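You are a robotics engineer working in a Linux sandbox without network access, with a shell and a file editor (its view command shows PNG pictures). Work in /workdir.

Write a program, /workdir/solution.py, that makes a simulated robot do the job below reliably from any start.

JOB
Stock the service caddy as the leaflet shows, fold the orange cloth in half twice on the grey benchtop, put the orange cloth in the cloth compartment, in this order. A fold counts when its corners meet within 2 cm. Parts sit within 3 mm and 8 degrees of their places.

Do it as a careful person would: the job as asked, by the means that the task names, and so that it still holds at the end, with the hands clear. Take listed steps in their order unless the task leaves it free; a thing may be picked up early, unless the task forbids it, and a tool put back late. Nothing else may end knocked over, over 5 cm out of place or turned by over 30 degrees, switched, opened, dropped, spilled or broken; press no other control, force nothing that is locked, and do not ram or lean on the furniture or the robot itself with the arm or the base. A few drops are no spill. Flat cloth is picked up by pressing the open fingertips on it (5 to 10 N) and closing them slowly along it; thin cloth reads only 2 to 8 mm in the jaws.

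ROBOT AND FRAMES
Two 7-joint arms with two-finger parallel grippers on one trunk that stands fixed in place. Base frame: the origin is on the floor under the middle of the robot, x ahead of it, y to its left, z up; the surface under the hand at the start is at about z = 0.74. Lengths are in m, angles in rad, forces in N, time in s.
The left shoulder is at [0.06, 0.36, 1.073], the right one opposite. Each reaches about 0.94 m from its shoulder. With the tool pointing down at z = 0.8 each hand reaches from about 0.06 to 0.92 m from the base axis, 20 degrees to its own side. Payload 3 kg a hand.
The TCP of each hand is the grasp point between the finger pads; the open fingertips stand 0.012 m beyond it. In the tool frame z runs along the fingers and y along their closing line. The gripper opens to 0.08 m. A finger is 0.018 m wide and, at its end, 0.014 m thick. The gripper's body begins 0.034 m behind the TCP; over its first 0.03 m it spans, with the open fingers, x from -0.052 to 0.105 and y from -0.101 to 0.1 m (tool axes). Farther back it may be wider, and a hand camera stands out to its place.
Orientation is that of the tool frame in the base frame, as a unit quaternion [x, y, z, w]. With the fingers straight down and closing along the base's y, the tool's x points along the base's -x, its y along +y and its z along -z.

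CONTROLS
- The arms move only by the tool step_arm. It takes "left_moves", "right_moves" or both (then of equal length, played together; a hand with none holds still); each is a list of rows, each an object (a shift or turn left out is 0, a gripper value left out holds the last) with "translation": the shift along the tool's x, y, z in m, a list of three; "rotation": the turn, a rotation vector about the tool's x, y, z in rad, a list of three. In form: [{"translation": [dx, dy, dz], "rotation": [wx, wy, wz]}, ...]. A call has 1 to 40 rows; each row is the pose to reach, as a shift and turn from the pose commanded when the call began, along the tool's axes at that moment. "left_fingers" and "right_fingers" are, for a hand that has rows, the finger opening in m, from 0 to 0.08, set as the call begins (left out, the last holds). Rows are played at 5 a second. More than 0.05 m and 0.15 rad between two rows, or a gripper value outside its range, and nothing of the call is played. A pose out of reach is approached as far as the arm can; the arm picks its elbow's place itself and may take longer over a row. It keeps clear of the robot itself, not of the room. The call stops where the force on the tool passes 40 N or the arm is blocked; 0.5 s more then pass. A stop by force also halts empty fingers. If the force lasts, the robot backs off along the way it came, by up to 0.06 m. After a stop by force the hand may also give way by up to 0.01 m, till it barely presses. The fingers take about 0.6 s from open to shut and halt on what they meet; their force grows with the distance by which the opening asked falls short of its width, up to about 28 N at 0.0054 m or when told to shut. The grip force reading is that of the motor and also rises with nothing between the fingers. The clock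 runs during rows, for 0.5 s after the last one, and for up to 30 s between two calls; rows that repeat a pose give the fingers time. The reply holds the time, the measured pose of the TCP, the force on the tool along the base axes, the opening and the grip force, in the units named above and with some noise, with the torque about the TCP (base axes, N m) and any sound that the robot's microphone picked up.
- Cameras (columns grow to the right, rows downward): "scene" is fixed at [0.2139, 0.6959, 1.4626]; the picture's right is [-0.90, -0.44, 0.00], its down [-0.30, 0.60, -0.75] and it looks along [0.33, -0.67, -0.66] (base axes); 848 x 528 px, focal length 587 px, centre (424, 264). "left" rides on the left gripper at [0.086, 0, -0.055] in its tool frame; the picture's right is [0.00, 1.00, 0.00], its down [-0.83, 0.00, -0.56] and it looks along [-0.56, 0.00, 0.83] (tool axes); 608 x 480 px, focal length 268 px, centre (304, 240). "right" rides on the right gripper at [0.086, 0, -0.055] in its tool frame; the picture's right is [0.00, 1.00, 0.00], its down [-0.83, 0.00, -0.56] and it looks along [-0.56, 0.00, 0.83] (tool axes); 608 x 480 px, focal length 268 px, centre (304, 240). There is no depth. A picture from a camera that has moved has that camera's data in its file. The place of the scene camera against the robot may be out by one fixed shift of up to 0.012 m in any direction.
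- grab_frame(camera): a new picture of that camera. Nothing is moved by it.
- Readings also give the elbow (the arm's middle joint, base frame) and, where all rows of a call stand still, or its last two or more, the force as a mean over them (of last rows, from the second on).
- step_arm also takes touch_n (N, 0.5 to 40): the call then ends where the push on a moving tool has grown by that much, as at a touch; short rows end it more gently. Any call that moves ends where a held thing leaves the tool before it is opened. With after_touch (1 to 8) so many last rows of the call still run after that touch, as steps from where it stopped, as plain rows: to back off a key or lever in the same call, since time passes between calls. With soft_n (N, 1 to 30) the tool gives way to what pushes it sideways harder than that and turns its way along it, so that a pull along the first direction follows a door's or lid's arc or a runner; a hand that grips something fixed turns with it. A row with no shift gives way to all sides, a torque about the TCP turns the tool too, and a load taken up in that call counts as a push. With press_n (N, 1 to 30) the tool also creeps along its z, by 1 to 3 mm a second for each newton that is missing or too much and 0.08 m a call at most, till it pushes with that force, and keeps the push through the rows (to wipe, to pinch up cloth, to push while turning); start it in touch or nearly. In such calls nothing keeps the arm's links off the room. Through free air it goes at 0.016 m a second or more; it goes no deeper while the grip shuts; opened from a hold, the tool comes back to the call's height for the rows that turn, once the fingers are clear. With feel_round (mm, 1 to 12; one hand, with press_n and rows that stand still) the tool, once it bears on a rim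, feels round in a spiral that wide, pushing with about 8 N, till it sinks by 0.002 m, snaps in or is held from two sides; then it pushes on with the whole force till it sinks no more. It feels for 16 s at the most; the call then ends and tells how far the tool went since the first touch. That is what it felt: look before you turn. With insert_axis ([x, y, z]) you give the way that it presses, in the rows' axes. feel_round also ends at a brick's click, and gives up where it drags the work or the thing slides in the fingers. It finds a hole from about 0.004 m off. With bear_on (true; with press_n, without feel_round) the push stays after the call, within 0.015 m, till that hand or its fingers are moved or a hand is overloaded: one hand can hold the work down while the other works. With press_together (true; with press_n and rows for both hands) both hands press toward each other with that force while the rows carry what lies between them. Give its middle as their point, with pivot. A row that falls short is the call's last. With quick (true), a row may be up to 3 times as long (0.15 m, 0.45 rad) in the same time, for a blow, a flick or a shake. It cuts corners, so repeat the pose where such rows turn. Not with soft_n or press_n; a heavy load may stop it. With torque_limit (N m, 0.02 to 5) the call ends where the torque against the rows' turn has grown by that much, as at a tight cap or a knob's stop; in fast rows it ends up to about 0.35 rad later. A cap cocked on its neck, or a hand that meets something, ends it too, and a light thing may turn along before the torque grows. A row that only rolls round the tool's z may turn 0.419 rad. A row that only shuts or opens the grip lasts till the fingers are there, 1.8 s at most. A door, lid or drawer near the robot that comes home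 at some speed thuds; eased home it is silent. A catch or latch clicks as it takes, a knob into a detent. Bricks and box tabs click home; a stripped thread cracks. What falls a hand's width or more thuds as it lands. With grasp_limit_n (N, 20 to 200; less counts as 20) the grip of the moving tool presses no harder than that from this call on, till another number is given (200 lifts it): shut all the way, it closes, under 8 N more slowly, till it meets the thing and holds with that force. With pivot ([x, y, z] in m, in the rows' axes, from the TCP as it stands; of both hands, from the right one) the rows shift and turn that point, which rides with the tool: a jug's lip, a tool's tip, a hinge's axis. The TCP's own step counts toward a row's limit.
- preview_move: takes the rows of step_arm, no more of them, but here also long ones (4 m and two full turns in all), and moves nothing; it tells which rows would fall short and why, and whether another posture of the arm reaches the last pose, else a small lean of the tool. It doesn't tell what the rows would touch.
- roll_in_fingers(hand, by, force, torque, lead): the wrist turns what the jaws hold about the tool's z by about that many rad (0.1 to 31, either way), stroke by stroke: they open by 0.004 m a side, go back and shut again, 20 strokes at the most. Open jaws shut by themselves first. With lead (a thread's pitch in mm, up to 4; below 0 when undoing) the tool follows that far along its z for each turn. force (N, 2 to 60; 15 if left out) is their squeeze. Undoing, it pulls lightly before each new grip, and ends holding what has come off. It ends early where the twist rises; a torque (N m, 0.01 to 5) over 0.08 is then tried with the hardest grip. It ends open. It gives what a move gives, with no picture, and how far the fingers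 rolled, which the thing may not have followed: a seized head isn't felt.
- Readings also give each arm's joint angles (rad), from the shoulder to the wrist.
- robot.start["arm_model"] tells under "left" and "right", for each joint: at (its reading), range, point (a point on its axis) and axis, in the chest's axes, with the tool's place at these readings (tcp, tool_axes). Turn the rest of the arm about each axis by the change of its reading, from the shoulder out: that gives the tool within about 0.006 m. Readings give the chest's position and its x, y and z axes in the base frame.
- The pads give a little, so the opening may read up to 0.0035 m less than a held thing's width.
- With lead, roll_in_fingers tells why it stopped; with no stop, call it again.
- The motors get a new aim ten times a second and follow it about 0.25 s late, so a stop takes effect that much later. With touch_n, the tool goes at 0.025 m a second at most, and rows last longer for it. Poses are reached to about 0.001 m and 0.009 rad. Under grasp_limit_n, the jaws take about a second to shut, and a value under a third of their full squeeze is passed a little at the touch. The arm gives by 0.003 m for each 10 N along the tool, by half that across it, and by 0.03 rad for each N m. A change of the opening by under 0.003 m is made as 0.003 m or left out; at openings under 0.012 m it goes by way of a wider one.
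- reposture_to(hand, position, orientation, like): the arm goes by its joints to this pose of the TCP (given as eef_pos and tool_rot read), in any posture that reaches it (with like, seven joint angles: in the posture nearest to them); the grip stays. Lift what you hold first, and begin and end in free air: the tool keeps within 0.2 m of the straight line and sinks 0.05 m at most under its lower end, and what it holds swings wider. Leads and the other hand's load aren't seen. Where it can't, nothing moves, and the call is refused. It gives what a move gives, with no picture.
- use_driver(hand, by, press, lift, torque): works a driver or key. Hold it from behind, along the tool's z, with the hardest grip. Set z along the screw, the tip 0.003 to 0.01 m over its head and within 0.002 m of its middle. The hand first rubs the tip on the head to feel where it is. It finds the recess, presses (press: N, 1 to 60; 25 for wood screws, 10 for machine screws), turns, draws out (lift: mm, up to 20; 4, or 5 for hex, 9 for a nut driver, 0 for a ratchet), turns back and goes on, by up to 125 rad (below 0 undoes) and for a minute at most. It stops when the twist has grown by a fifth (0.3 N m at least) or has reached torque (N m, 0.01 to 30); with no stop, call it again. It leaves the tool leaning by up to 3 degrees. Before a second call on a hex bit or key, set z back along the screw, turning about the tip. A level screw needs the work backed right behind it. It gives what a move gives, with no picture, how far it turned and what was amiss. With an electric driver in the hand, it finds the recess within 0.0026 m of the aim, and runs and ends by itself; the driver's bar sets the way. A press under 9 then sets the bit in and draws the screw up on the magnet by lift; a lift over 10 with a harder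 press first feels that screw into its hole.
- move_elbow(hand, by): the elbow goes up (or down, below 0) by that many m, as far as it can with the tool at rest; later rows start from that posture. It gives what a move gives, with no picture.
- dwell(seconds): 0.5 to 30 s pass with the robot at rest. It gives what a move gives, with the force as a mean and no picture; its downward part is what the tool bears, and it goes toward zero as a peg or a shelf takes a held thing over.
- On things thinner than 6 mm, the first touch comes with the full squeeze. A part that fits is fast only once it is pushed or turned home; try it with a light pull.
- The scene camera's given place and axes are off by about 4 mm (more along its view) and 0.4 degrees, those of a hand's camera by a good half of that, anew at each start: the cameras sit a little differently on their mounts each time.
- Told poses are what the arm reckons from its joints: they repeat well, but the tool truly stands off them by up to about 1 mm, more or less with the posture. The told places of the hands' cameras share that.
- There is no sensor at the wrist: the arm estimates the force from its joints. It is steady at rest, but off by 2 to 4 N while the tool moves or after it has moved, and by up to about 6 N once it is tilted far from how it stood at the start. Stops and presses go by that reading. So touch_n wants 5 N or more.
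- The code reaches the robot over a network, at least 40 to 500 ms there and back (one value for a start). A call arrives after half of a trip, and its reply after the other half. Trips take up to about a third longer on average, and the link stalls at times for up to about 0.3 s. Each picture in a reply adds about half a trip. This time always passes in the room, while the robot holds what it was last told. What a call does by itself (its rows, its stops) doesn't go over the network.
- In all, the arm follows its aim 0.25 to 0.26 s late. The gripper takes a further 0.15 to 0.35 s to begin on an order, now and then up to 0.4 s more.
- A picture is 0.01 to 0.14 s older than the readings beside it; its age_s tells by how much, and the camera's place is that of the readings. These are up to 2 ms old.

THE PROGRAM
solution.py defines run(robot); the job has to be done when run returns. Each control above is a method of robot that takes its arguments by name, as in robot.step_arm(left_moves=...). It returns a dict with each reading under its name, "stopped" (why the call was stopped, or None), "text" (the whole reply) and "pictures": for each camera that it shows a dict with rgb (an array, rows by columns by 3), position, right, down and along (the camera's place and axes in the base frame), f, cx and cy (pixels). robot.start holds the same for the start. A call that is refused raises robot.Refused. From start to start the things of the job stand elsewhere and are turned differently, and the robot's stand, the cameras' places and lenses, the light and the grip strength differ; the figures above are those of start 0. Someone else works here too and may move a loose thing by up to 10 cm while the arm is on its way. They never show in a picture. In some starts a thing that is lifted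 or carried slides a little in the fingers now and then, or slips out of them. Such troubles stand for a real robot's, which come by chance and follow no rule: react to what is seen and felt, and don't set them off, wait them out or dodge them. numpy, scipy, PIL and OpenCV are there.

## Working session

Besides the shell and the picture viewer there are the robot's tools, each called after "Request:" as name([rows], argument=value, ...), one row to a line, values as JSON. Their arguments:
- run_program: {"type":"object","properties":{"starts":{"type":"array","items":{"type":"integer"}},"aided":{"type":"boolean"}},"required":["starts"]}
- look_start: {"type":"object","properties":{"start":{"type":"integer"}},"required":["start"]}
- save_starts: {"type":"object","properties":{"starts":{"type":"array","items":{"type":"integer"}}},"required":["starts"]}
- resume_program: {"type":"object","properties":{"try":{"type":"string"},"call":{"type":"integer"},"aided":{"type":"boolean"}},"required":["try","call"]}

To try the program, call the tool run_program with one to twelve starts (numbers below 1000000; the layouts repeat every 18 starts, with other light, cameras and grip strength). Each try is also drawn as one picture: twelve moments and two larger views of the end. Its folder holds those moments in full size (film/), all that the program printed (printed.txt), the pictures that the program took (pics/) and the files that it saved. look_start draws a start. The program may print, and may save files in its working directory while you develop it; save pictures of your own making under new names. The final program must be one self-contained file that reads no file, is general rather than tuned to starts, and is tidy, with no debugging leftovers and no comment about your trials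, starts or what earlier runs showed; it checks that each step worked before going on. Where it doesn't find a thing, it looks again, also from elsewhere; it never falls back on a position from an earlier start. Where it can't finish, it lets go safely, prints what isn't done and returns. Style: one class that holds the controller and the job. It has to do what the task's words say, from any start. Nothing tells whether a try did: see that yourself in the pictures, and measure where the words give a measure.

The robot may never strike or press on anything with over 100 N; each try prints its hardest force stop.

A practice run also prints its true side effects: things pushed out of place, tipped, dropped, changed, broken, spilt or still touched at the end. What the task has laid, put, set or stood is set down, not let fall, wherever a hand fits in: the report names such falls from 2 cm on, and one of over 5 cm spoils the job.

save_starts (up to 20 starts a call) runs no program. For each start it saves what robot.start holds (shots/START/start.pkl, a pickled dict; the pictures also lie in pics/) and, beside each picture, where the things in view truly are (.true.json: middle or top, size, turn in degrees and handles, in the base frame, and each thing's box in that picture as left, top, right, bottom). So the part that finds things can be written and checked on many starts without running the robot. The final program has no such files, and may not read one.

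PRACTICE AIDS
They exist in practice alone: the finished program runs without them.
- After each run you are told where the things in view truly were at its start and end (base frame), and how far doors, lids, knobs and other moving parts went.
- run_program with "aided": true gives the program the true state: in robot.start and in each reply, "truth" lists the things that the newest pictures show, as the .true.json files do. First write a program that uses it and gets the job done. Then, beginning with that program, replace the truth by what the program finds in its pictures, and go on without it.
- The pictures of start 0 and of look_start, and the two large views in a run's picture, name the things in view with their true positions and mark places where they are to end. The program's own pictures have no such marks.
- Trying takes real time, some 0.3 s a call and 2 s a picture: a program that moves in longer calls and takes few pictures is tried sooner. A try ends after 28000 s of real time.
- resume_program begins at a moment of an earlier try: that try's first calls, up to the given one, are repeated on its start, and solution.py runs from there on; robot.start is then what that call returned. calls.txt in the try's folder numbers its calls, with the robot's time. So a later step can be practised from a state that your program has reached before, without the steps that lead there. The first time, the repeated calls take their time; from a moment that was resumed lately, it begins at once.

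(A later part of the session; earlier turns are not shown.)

Request:
run_program(starts=[12,5,9,1,2,6,7,8,10,11], aided=true)

```text
start 12: the program ran to its end; ended at 265 s after 143 calls; force stops 0; side effects: none; picture: runs/010_start12/film.png
truly, at the start (base frame, m): white cleaner bottle middle [0.38, 0.059, 0.776], turned 60.0 degrees; black battery pack middle [0.579, 0.038, 0.769], turned 19.0 degrees; green screw tube middle [0.327, 0.048, 0.769], turned 25.0 degrees; brown oil bottle middle [0.337, -0.136, 0.77], turned -127.0 degrees; yellow grease pot middle [0.705, 0.097, 0.76], turned -39.0 degrees; purple fuse box middle [0.455, 0.07, 0.76], turned 64.0 degrees; blue servo tester middle [0.364, -0.023, 0.767], turned -97.0 degrees; red horn box middle [0.589, 0.171, 0.761], turned -106.0 degrees; orange cloth middle [0.467, -0.157, 0.76], its own corners [[0.568, -0.165, 0.742], [0.515, -0.214, 0.741], [0.387, -0.186, 0.741], [0.484, -0.073, 0.741]], 24% lying open; grey benchtop top [0.543, -0.225, 0.74], turned -90.0 degrees; cloth compartment top [0.396, -0.503, 0.744], turned -90.0 degrees; service caddy middle [0.455, -0.503, 0.752], turned -90.0 degrees; service caddy leaflet middle [0.736, -0.19, 0.873], turned -91.0 degrees
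truly, at the end (base frame, m): white cleaner bottle middle [0.583, -0.43, 0.78], turned 119.0 degrees; black battery pack middle [0.583, -0.478, 0.773], turned 90.0 degrees; green screw tube middle [0.584, -0.524, 0.773], turned 81.0 degrees; brown oil bottle middle [0.583, -0.572, 0.774], turned -61.0 degrees; yellow grease pot middle [0.521, -0.43, 0.764], turned -83.0 degrees; purple fuse box middle [0.521, -0.477, 0.764], turned 90.0 degrees; blue servo tester middle [0.521, -0.524, 0.771], turned -89.0 degrees; red horn box middle [0.521, -0.572, 0.765], turned -90.0 degrees; orange cloth middle [0.467, -0.157, 0.76], its own corners [[0.568, -0.165, 0.742], [0.515, -0.214, 0.741], [0.387, -0.186, 0.741], [0.484, -0.073, 0.741]], 24% lying open; grey benchtop top [0.543, -0.225, 0.74], turned -90.0 degrees; cloth compartment top [0.396, -0.502, 0.744], turned -90.0 degrees; service caddy middle [0.455, -0.501, 0.752], turned -90.0 degrees; teal t-shirt middle [0.455, -0.871, 0.779], its own corners (two of the hem, then the upper outer ends) [[0.451, -0.952, 0.746], [0.433, -0.876, 0.745], [0.554, -0.854, 0.745], [0.382, -0.932, 0.747]], the middle of its top edge [0.508, -0.779, 0.746], 17% lying open; white basket middle [0.465, -0.88, 0.78], turned 0.0 degrees; service caddy leaflet middle [0.736, -0.19, 0.873], turned -91.0 degrees
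truly, parts that move: door lever turns from 0 (shut) to 40 (open) degrees: -0 at the start, -0 to -0 on the way, -0 at the end
OK 232

start 5: the program ran to its end; ended at 401 s after 202 calls; force stops 0; side effects: none; picture: runs/010_start5/film.png
truly, at the start (base frame, m): white cleaner bottle middle [0.373, 0.054, 0.776], turned 152.0 degrees; black battery pack middle [0.698, 0.254, 0.769], turned 89.0 degrees; green screw tube middle [0.532, 0.179, 0.769], turned 71.0 degrees; brown oil bottle middle [0.423, 0.228, 0.77], turned -49.0 degrees; yellow grease pot middle [0.301, 0.086, 0.76], turned -54.0 degrees; purple fuse box middle [0.304, 0.007, 0.76], turned -100.0 degrees; blue servo tester middle [0.498, 0.258, 0.767], turned 123.0 degrees; red horn box middle [0.452, 0.111, 0.761], turned -155.0 degrees; orange cloth middle [0.389, -0.144, 0.761], its own corners [[0.489, -0.13, 0.741], [0.423, -0.193, 0.741], [0.333, -0.155, 0.743], [0.438, -0.104, 0.76]], 21% lying open; grey benchtop top [0.543, -0.125, 0.74], turned -90.0 degrees; cloth compartment top [0.396, -0.403, 0.744], turned -90.0 degrees; service caddy leaflet middle [0.698, 0.0, 0.873], turned -88.0 degrees; service caddy middle [0.455, -0.403, 0.752], turned -90.0 degrees
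truly, at the end (base frame, m): white cleaner bottle middle [0.584, -0.333, 0.78], turned -146.0 degrees; black battery pack middle [0.583, -0.38, 0.773], turned 90.0 degrees; green screw tube middle [0.583, -0.428, 0.773], turned -36.0 degrees; brown oil bottle middle [0.584, -0.474, 0.774], turned 6.0 degrees; yellow grease pot middle [0.521, -0.333, 0.764], turned -52.0 degrees; purple fuse box middle [0.521, -0.38, 0.764], turned -90.0 degrees; blue servo tester middle [0.522, -0.428, 0.771], turned 90.0 degrees; red horn box middle [0.522, -0.475, 0.765], turned -90.0 degrees; orange cloth middle [0.389, -0.144, 0.761], its own corners [[0.489, -0.13, 0.741], [0.423, -0.193, 0.741], [0.333, -0.155, 0.744], [0.438, -0.104, 0.76]], 21% lying open; grey benchtop top [0.543, -0.125, 0.74], turned -90.0 degrees; cloth compartment top [0.396, -0.404, 0.744], turned -90.0 degrees; service caddy middle [0.455, -0.404, 0.752], turned -90.0 degrees; teal t-shirt middle [0.455, -0.771, 0.779], its own corners (two of the hem, then the upper outer ends) [[0.451, -0.852, 0.746], [0.433, -0.776, 0.745], [0.554, -0.754, 0.745], [0.382, -0.832, 0.747]], the middle of its top edge [0.508, -0.679, 0.746], 17% lying open; white basket middle [0.465, -0.78, 0.78], turned 0.0 degrees
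truly, parts that move: door lever turns from 0 (shut) to 40 (open) degrees: -0 at the start, -0 to -0 on the way, -0 at the end
OK 364

start 9: the program ran to its end; ended at 468 s after 239 calls; force stops 0; side effects: none; picture: runs/010_start9/film.png
truly, at the start (base frame, m): white cleaner bottle middle [0.611, 0.02, 0.776], turned -142.0 degrees; black battery pack middle [0.64, 0.178, 0.769], turned 154.0 degrees; green screw tube middle [0.432, -0.033, 0.769], turned 119.0 degrees; brown oil bottle middle [0.414, 0.152, 0.77], turned -61.0 degrees; yellow grease pot middle [0.458, 0.078, 0.76], turned 15.0 degrees; purple fuse box middle [0.526, 0.234, 0.76], turned 18.0 degrees; blue servo tester middle [0.529, 0.036, 0.767], turned -172.0 degrees; red horn box middle [0.87, 0.243, 0.761], turned 116.0 degrees; orange cloth middle [0.471, -0.148, 0.756], its own corners [[0.539, -0.084, 0.741], [0.495, -0.191, 0.741], [0.434, -0.198, 0.774], [0.505, -0.084, 0.743]], 23% lying open; grey benchtop top [0.642, -0.125, 0.74], turned -90.0 degrees; cloth compartment top [0.496, -0.403, 0.744], turned -90.0 degrees; service caddy middle [0.555, -0.403, 0.752], turned -90.0 degrees; service caddy leaflet middle [0.836, -0.016, 0.873], turned -90.0 degrees
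truly, at the end (base frame, m): white cleaner bottle middle [0.676, -0.327, 0.78], turned -70.0 degrees; black battery pack middle [0.677, -0.374, 0.773], turned -88.0 degrees; green screw tube middle [0.68, -0.42, 0.773], turned 142.0 degrees; brown oil bottle middle [0.682, -0.468, 0.774], turned -2.0 degrees; yellow grease pot middle [0.613, -0.329, 0.764], turned 3.0 degrees; purple fuse box middle [0.616, -0.376, 0.764], turned -88.0 degrees; blue servo tester middle [0.618, -0.423, 0.771], turned -88.0 degrees; red horn box middle [0.87, 0.243, 0.761], turned 116.0 degrees; orange cloth middle [0.471, -0.148, 0.756], its own corners [[0.539, -0.084, 0.741], [0.495, -0.191, 0.741], [0.434, -0.198, 0.774], [0.505, -0.084, 0.743]], 23% lying open; grey benchtop top [0.642, -0.125, 0.74], turned -90.0 degrees; cloth compartment top [0.491, -0.406, 0.744], turned -87.0 degrees; service caddy middle [0.551, -0.403, 0.752], turned -87.0 degrees; service caddy leaflet middle [0.836, -0.016, 0.873], turned -90.0 degrees; teal t-shirt middle [0.555, -0.771, 0.779], its own corners (two of the hem, then the upper outer ends) [[0.55, -0.852, 0.746], [0.532, -0.776, 0.745], [0.653, -0.755, 0.745], [0.482, -0.832, 0.747]], the middle of its top edge [0.608, -0.679, 0.746], 17% lying open; white basket middle [0.565, -0.78, 0.78], turned 0.0 degrees
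the red horn box could not be stocked
OK 380

start 1: the program ran to its end; ended at 370 s after 218 calls; force stops 0; side effects: none; picture: runs/010_start1/film.png
truly, at the start (base frame, m): white cleaner bottle middle [0.459, 0.33, 0.776], turned 22.0 degrees; black battery pack middle [0.608, 0.089, 0.769], turned -7.0 degrees; green screw tube middle [0.844, 0.235, 0.769], turned 165.0 degrees; brown oil bottle middle [0.642, 0.3, 0.77], turned 80.0 degrees; yellow grease pot middle [0.79, 0.235, 0.76], turned -88.0 degrees; purple fuse box middle [0.491, 0.055, 0.76], turned -73.0 degrees; blue servo tester middle [0.677, 0.07, 0.767], turned -146.0 degrees; red horn box middle [0.649, 0.13, 0.761], turned -15.0 degrees; orange cloth middle [0.601, -0.024, 0.759], its own corners [[0.705, -0.006, 0.743], [0.648, -0.066, 0.741], [0.545, -0.014, 0.741], [0.658, 0.035, 0.756]], 24% lying open; grey benchtop top [0.693, -0.075, 0.74], turned -90.0 degrees; cloth compartment top [0.546, -0.353, 0.744], turned -90.0 degrees; service caddy middle [0.605, -0.353, 0.752], turned -90.0 degrees; service caddy leaflet middle [0.879, -0.039, 0.873], turned -91.0 degrees
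truly, at the end (base frame, m): white cleaner bottle middle [0.734, -0.283, 0.78], turned 33.0 degrees; black battery pack middle [0.734, -0.329, 0.773], turned 89.0 degrees; green screw tube middle [0.733, -0.377, 0.773], turned -117.0 degrees; brown oil bottle middle [0.733, -0.425, 0.774], turned 126.0 degrees; yellow grease pot middle [0.672, -0.283, 0.764], turned -74.0 degrees; purple fuse box middle [0.672, -0.33, 0.764], turned -90.0 degrees; blue servo tester middle [0.672, -0.376, 0.771], turned -90.0 degrees; red horn box middle [0.671, -0.424, 0.765], turned 90.0 degrees; orange cloth middle [0.601, -0.024, 0.759], its own corners [[0.705, -0.006, 0.743], [0.648, -0.066, 0.741], [0.545, -0.014, 0.741], [0.658, 0.035, 0.756]], 24% lying open; grey benchtop top [0.693, -0.075, 0.74], turned -90.0 degrees; cloth compartment top [0.546, -0.353, 0.744], turned -90.0 degrees; service caddy middle [0.605, -0.353, 0.752], turned -90.0 degrees; teal t-shirt middle [0.605, -0.721, 0.779], its own corners (two of the hem, then the upper outer ends) [[0.601, -0.801, 0.746], [0.583, -0.726, 0.745], [0.704, -0.704, 0.745], [0.532, -0.782, 0.747]], the middle of its top edge [0.658, -0.629, 0.746], 17% lying open; white basket middle [0.615, -0.73, 0.78], turned 0.0 degrees; service caddy leaflet middle [0.879, -0.039, 0.873], turned -91.0 degrees
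OK 351

start 2: the program ran to its end; ended at 326 s after 165 calls; force stops 0; side effects: none; picture: runs/010_start2/film.png
truly, at the start (base frame, m): white cleaner bottle middle [0.696, 0.245, 0.776], turned 138.0 degrees; black battery pack middle [0.511, 0.242, 0.769], turned 169.0 degrees; green screw tube middle [0.355, 0.042, 0.769], turned -119.0 degrees; brown oil bottle middle [0.385, 0.148, 0.77], turned 63.0 degrees; yellow grease pot middle [0.623, 0.245, 0.76], turned 83.0 degrees; purple fuse box middle [0.318, 0.204, 0.76], turned 102.0 degrees; blue servo tester middle [0.418, 0.062, 0.767], turned 125.0 degrees; red horn box middle [0.446, 0.188, 0.761], turned 44.0 degrees; orange cloth middle [0.41, -0.131, 0.758], its own corners [[0.507, -0.075, 0.741], [0.454, -0.155, 0.741], [0.361, -0.137, 0.765], [0.436, -0.07, 0.761]], 23% lying open; grey benchtop top [0.543, -0.125, 0.74], turned -90.0 degrees; cloth compartment top [0.396, -0.403, 0.744], turned -90.0 degrees; service caddy middle [0.455, -0.403, 0.752], turned -90.0 degrees; service caddy leaflet middle [0.652, -0.067, 0.873], turned -91.0 degrees
truly, at the end (base frame, m): white cleaner bottle middle [0.583, -0.331, 0.78], turned -147.0 degrees; black battery pack middle [0.583, -0.379, 0.773], turned -90.0 degrees; green screw tube middle [0.583, -0.426, 0.773], turned -61.0 degrees; brown oil bottle middle [0.583, -0.473, 0.774], turned 123.0 degrees; yellow grease pot middle [0.521, -0.331, 0.764], turned 9.0 degrees; purple fuse box middle [0.521, -0.378, 0.764], turned 90.0 degrees; blue servo tester middle [0.521, -0.425, 0.771], turned 90.0 degrees; red horn box middle [0.52, -0.472, 0.765], turned 90.0 degrees; orange cloth middle [0.41, -0.131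, 0.758], its own corners [[0.507, -0.075, 0.741], [0.454, -0.155, 0.741], [0.361, -0.137, 0.765], [0.436, -0.07, 0.761]], 23% lying open; grey benchtop top [0.543, -0.125, 0.74], turned -90.0 degrees; cloth compartment top [0.395, -0.402, 0.744], turned -90.0 degrees; service caddy middle [0.455, -0.402, 0.752], turned -90.0 degrees; white basket middle [0.465, -0.78, 0.78], turned 0.0 degrees; service caddy leaflet middle [0.652, -0.067, 0.873], turned -91.0 degrees
truly, parts that move: door lever turns from 0 (shut) to 40 (open) degrees: -0 at the start, -0 to -0 on the way, -0 at the end
OK 296

start 6: the program ran to its end; ended at 374 s after 187 calls; force stops 0; side effects: none; picture: runs/010_start6/film.png
truly, at the start (base frame, m): white cleaner bottle middle [0.643, -0.035, 0.776], turned 77.0 degrees; black battery pack middle [0.466, 0.134, 0.769], turned 58.0 degrees; green screw tube middle [0.551, 0.044, 0.769], turned -47.0 degrees; brown oil bottle middle [0.506, 0.009, 0.77], turned -7.0 degrees; yellow grease pot middle [0.687, 0.175, 0.76], turned 49.0 degrees; purple fuse box middle [0.628, 0.077, 0.76], turned -109.0 degrees; blue servo tester middle [0.448, -0.029, 0.767], turned -96.0 degrees; red horn box middle [0.581, 0.217, 0.761], turned 116.0 degrees; orange cloth middle [0.523, -0.14, 0.76], its own corners [[0.621, -0.098, 0.746], [0.566, -0.176, 0.741], [0.461, -0.163, 0.748], [0.514, -0.081, 0.743]], 22% lying open; grey benchtop top [0.643, -0.125, 0.74], turned -90.0 degrees; cloth compartment top [0.496, -0.403, 0.744], turned -90.0 degrees; service caddy middle [0.555, -0.403, 0.752], turned -90.0 degrees; service caddy leaflet middle [0.828, -0.075, 0.873], turned -89.0 degrees; teal t-shirt middle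 [0.555, -0.771, 0.779], its own corners (two of the hem, then the upper outer ends) [[0.551, -0.851, 0.746], [0.533, -0.776, 0.745], [0.654, -0.754, 0.745], [0.482, -0.832, 0.747]], the middle of its top edge [0.608, -0.679, 0.746], 17% lying open; white basket middle [0.565, -0.78, 0.78], turned 0.0 degrees
truly, at the end (base frame, m): white cleaner bottle middle [0.683, -0.333, 0.78], turned 150.0 degrees; black battery pack middle [0.684, -0.38, 0.773], turned 89.0 degrees; green screw tube middle [0.683, -0.427, 0.773], turned 19.0 degrees; brown oil bottle middle [0.683, -0.474, 0.774], turned 59.0 degrees; yellow grease pot middle [0.622, -0.332, 0.764], turned -39.0 degrees; purple fuse box middle [0.621, -0.379, 0.764], turned -90.0 degrees; blue servo tester middle [0.621, -0.426, 0.771], turned -90.0 degrees; red horn box middle [0.622, -0.474, 0.765], turned 90.0 degrees; orange cloth middle [0.523, -0.14, 0.76], its own corners [[0.621, -0.098, 0.746], [0.566, -0.176, 0.741], [0.461, -0.163, 0.748], [0.514, -0.081, 0.743]], 22% lying open; grey benchtop top [0.643, -0.125, 0.74], turned -90.0 degrees; cloth compartment top [0.496, -0.403, 0.744], turned -90.0 degrees; service caddy middle [0.555, -0.403, 0.752], turned -90.0 degrees; service caddy leaflet middle [0.828, -0.075, 0.873], turned -89.0 degrees
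the red horn box could not be stocked
OK 301

start 7: the program ran to its end; ended at 385 s after 216 calls; force stops 0; side effects: caddy cells on the floor; picture: runs/010_start7/film.png
truly, at the start (base frame, m): white cleaner bottle middle [0.544, 0.141, 0.776], turned 91.0 degrees; black battery pack middle [0.34, 0.174, 0.769], turned 34.0 degrees; green screw tube middle [0.463, 0.168, 0.769], turned 12.0 degrees; brown oil bottle middle [0.491, 0.241, 0.77], turned 160.0 degrees; yellow grease pot middle [0.566, 0.256, 0.76], turned 63.0 degrees; purple fuse box middle [0.63, 0.268, 0.76], turned 173.0 degrees; blue servo tester middle [0.597, 0.03, 0.767], turned 50.0 degrees; red horn box middle [0.483, 0.051, 0.761], turned 25.0 degrees; orange cloth middle [0.487, -0.084, 0.757], its own corners [[0.58, -0.037, 0.741], [0.505, -0.125, 0.741], [0.444, -0.105, 0.77], [0.529, 0.005, 0.741]], 23% lying open; grey benchtop top [0.592, -0.075, 0.74], turned -90.0 degrees; cloth compartment top [0.446, -0.353, 0.744], turned -90.0 degrees; service caddy middle [0.505, -0.353, 0.752], turned -90.0 degrees; service caddy leaflet middle [0.742, -0.017, 0.873], turned -89.0 degrees
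truly, at the end (base frame, m): white cleaner bottle middle [0.633, -0.281, 0.78], turned 153.0 degrees; green screw tube middle [0.633, -0.375, 0.773], turned 71.0 degrees; brown oil bottle middle [0.632, -0.423, 0.774], turned -142.0 degrees; yellow grease pot middle [0.571, -0.281, 0.764], turned 57.0 degrees; purple fuse box middle [0.571, -0.328, 0.764], turned -90.0 degrees; blue servo tester middle [0.571, -0.375, 0.771], turned 90.0 degrees; red horn box middle [0.571, -0.423, 0.765], turned 90.0 degrees; orange cloth middle [0.487, -0.084, 0.757], its own corners [[0.58, -0.037, 0.741], [0.505, -0.125, 0.741], [0.444, -0.105, 0.77], [0.529, 0.005, 0.741]], 23% lying open; grey benchtop top [0.592, -0.075, 0.74], turned -90.0 degrees; cloth compartment top [0.445, -0.352, 0.744], turned -90.0 degrees; service caddy middle [0.505, -0.352, 0.752], turned -90.0 degrees; teal t-shirt middle [0.505, -0.721, 0.779], its own corners (two of the hem, then the upper outer ends) [[0.5, -0.802, 0.746], [0.482, -0.726, 0.745], [0.603, -0.705, 0.745], [0.432, -0.782, 0.747]], the middle of its top edge [0.558, -0.629, 0.746], 17% lying open; white basket middle [0.515, -0.73, 0.78], turned 0.0 degrees; service caddy leaflet middle [0.742, -0.017, 0.873], turned -89.0 degrees
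the black battery pack could not be stocked
OK 356

start 8: the program ran to its end; ended at 281 s after 153 calls; force stops 0; side effects: none; picture: runs/010_start8/film.png
truly, at the start (base frame, m): white cleaner bottle middle [0.349, 0.187, 0.776], turned -163.0 degrees; black battery pack middle [0.477, 0.224, 0.769], turned 84.0 degrees; green screw tube middle [0.716, 0.253, 0.769], turned -35.0 degrees; brown oil bottle middle [0.488, 0.121, 0.77], turned 13.0 degrees; yellow grease pot middle [0.616, 0.216, 0.76], turned 4.0 degrees; purple fuse box middle [0.385, -0.053, 0.76], turned 64.0 degrees; blue servo tester middle [0.406, 0.164, 0.767], turned 138.0 degrees; red horn box middle [0.404, 0.086, 0.761], turned 24.0 degrees; orange cloth middle [0.437, -0.129, 0.756], its own corners [[0.524, -0.053, 0.742], [0.505, -0.136, 0.741], [0.381, -0.175, 0.741], [0.327, -0.089, 0.741]], 29% lying open; grey benchtop top [0.593, -0.125, 0.74], turned -90.0 degrees; cloth compartment top [0.446, -0.403, 0.744], turned -90.0 degrees; service caddy middle [0.505, -0.403, 0.752], turned -90.0 degrees; service caddy leaflet middle [0.722, -0.073, 0.873], turned -91.0 degrees
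truly, at the end (base frame, m): white cleaner bottle middle [0.633, -0.332, 0.78], turned -96.0 degrees; black battery pack middle [0.634, -0.38, 0.773], turned 90.0 degrees; green screw tube middle [0.633, -0.427, 0.773], turned 45.0 degrees; brown oil bottle middle [0.633, -0.474, 0.774], turned 74.0 degrees; yellow grease pot middle [0.571, -0.332, 0.764], turned -5.0 degrees; purple fuse box middle [0.571, -0.38, 0.764], turned 90.0 degrees; blue servo tester middle [0.571, -0.426, 0.771], turned -90.0 degrees; red horn box middle [0.571, -0.474, 0.765], turned 90.0 degrees; orange cloth middle [0.437, -0.129, 0.756], its own corners [[0.524, -0.052, 0.741], [0.505, -0.136, 0.741], [0.381, -0.175, 0.741], [0.326, -0.09, 0.741]], 29% lying open; grey benchtop top [0.593, -0.125, 0.74], turned -90.0 degrees; cloth compartment top [0.446, -0.403, 0.744], turned -90.0 degrees; service caddy middle [0.505, -0.403, 0.752], turned -90.0 degrees; teal t-shirt middle [0.505, -0.771, 0.779], its own corners (two of the hem, then the upper outer ends) [[0.501, -0.852, 0.746], [0.483, -0.776, 0.745], [0.604, -0.754, 0.745], [0.432, -0.832, 0.747]], the middle of its top edge [0.558, -0.679, 0.746], 17% lying open; white basket middle [0.515, -0.78, 0.78], turned 0.0 degrees; service caddy leaflet middle [0.722, -0.073, 0.873], turned -91.0 degrees
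OK 258

start 10: the program ran to its end; ended at 275 s after 155 calls; force stops 0; side effects: none; picture: runs/010_start10/film.png
truly, at the start (base frame, m): white cleaner bottle middle [0.418, 0.068, 0.776], turned -57.0 degrees; black battery pack middle [0.577, 0.17, 0.769], turned -145.0 degrees; green screw tube middle [0.313, 0.154, 0.769], turned -126.0 degrees; brown oil bottle middle [0.678, 0.138, 0.77], turned 38.0 degrees; yellow grease pot middle [0.59, 0.093, 0.76], turned -32.0 degrees; purple fuse box middle [0.56, -0.02, 0.76], turned -122.0 degrees; blue servo tester middle [0.338, -0.058, 0.767], turned 153.0 degrees; red horn box middle [0.49, 0.117, 0.761], turned 26.0 degrees; orange cloth middle [0.378, -0.168, 0.762], its own corners [[0.452, -0.082, 0.741], [0.427, -0.194, 0.741], [0.329, -0.185, 0.743], [0.379, -0.097, 0.751]], 21% lying open; grey benchtop top [0.543, -0.175, 0.74], turned -90.0 degrees; cloth compartment top [0.396, -0.453, 0.744], turned -90.0 degrees; service caddy middle [0.455, -0.453, 0.752], turned -90.0 degrees; service caddy leaflet middle [0.736, -0.137, 0.873], turned -89.0 degrees
truly, at the end (base frame, m): white cleaner bottle middle [0.583, -0.381, 0.78], turned 2.0 degrees; black battery pack middle [0.583, -0.428, 0.773], turned -91.0 degrees; green screw tube middle [0.583, -0.475, 0.773], turned -75.0 degrees; brown oil bottle middle [0.584, -0.523, 0.774], turned 93.0 degrees; yellow grease pot middle [0.521, -0.381, 0.764], turned 4.0 degrees; purple fuse box middle [0.521, -0.429, 0.764], turned -90.0 degrees; blue servo tester middle [0.521, -0.475, 0.771], turned -91.0 degrees; red horn box middle [0.521, -0.523, 0.765], turned -90.0 degrees; orange cloth middle [0.378,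 -0.168, 0.762], its own corners [[0.452, -0.082, 0.741], [0.427, -0.194, 0.741], [0.329, -0.185, 0.743], [0.379, -0.097, 0.751]], 21% lying open; grey benchtop top [0.543, -0.175, 0.74], turned -90.0 degrees; cloth compartment top [0.396, -0.452, 0.744], turned -90.0 degrees; service caddy middle [0.455, -0.452, 0.752], turned -90.0 degrees; teal t-shirt middle [0.455, -0.821, 0.779], its own corners (two of the hem, then the upper outer ends) [[0.451, -0.902, 0.746], [0.433, -0.826, 0.745], [0.554, -0.804, 0.745], [0.382, -0.882, 0.747]], the middle of its top edge [0.508, -0.729, 0.746], 17% lying open; white basket middle [0.465, -0.83, 0.78], turned 0.0 degrees; service caddy leaflet middle [0.736, -0.137, 0.873], turned -89.0 degrees
truly, parts that move: door lever turns from 0 (shut) to 40 (open) degrees: -0 at the start, -0 to -0 on the way, -0 at the end
OK 257

start 11: the program ran to its end; ended at 412 s after 178 calls; force stops 0; side effects: none; picture: runs/010_start11/film.png
truly, at the start (base frame, m): white cleaner bottle middle [0.336, 0.195, 0.776], turned -133.0 degrees; black battery pack middle [0.467, 0.154, 0.769], turned -7.0 degrees; green screw tube middle [0.438, 0.024, 0.769], turned 7.0 degrees; brown oil bottle middle [0.311, -0.088, 0.77], turned -82.0 degrees; yellow grease pot middle [0.307, 0.105, 0.76], turned 24.0 degrees; purple fuse box middle [0.32, 0.011, 0.76], turned 21.0 degrees; blue servo tester middle [0.574, 0.022, 0.767], turned -24.0 degrees; red horn box middle [0.484, -0.008, 0.761], turned -6.0 degrees; orange cloth middle [0.446, -0.164, 0.759], its own corners [[0.549, -0.145, 0.741], [0.473, -0.221, 0.741], [0.388, -0.185, 0.771], [0.467, -0.096, 0.759]], 23% lying open; grey benchtop top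 [0.543, -0.175, 0.74], turned -90.0 degrees; cloth compartment top [0.396, -0.453, 0.744], turned -90.0 degrees; service caddy middle [0.455, -0.453, 0.752], turned -90.0 degrees; service caddy leaflet middle [0.736, -0.067, 0.873], turned -90.0 degrees
truly, at the end (base frame, m): white cleaner bottle middle [0.584, -0.382, 0.78], turned 149.0 degrees; black battery pack middle [0.584, -0.429, 0.773], turned 90.0 degrees; green screw tube middle [0.584, -0.476, 0.773], turned 85.0 degrees; brown oil bottle middle [0.583, -0.524, 0.774], turned -20.0 degrees; yellow grease pot middle [0.521, -0.382, 0.764], turned 32.0 degrees; purple fuse box middle [0.522, -0.429, 0.764], turned 91.0 degrees; blue servo tester middle [0.521, -0.476, 0.771], turned 90.0 degrees; red horn box middle [0.522, -0.524, 0.765], turned 90.0 degrees; orange cloth middle [0.446, -0.164, 0.759], its own corners [[0.549, -0.145, 0.741], [0.473, -0.221, 0.741], [0.387, -0.187, 0.76], [0.467, -0.096, 0.759]], 23% lying open; grey benchtop top [0.543, -0.175, 0.74], turned -90.0 degrees; cloth compartment top [0.396, -0.453, 0.744], turned -90.0 degrees; service caddy middle [0.455, -0.453, 0.752], turned -90.0 degrees; teal t-shirt middle [0.455, -0.821, 0.779], its own corners (two of the hem, then the upper outer ends) [[0.451, -0.902, 0.746], [0.433, -0.826, 0.745], [0.554, -0.804, 0.745], [0.382, -0.882, 0.747]], the middle of its top edge [0.508, -0.729, 0.746], 17% lying open; white basket middle [0.465, -0.83, 0.78], turned 0.0 degrees
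truly, parts that move: door lever turns from 0 (shut) to 40 (open) degrees: -0 at the start, -0 to -0 on the way, -0 at the end
OK 358
```

```bash
cd /workdir; ls; wc -l src/*.py dev/*.py
```

```text
dev
pics
runs
shots
solution.py
src
start0
    77 src/a_head.py
   179 src/b_geom.py
   260 src/c_see.py
   264 src/d_ctrl.py
   405 src/e_parts.py
    12 src/z_run.py
    46 dev/base.py
    42 dev/c1.py
    14 dev/dm.py
    16 dev/draw.py
    35 dev/ev.py
    18 dev/g1.py
    64 dev/g2.py
    16 dev/g3.py
    85 dev/harness.py
  1197 dev/job.py
    13 dev/mont.py
    15 dev/show.py
    30 dev/sum.py
    12 dev/t1.py
    36 dev/t2.py
    34 dev/t3.py
    14 dev/t4.py
     8 dev/t5.py
    31 dev/t6.py
    23 dev/t7.py
  2946 total
```

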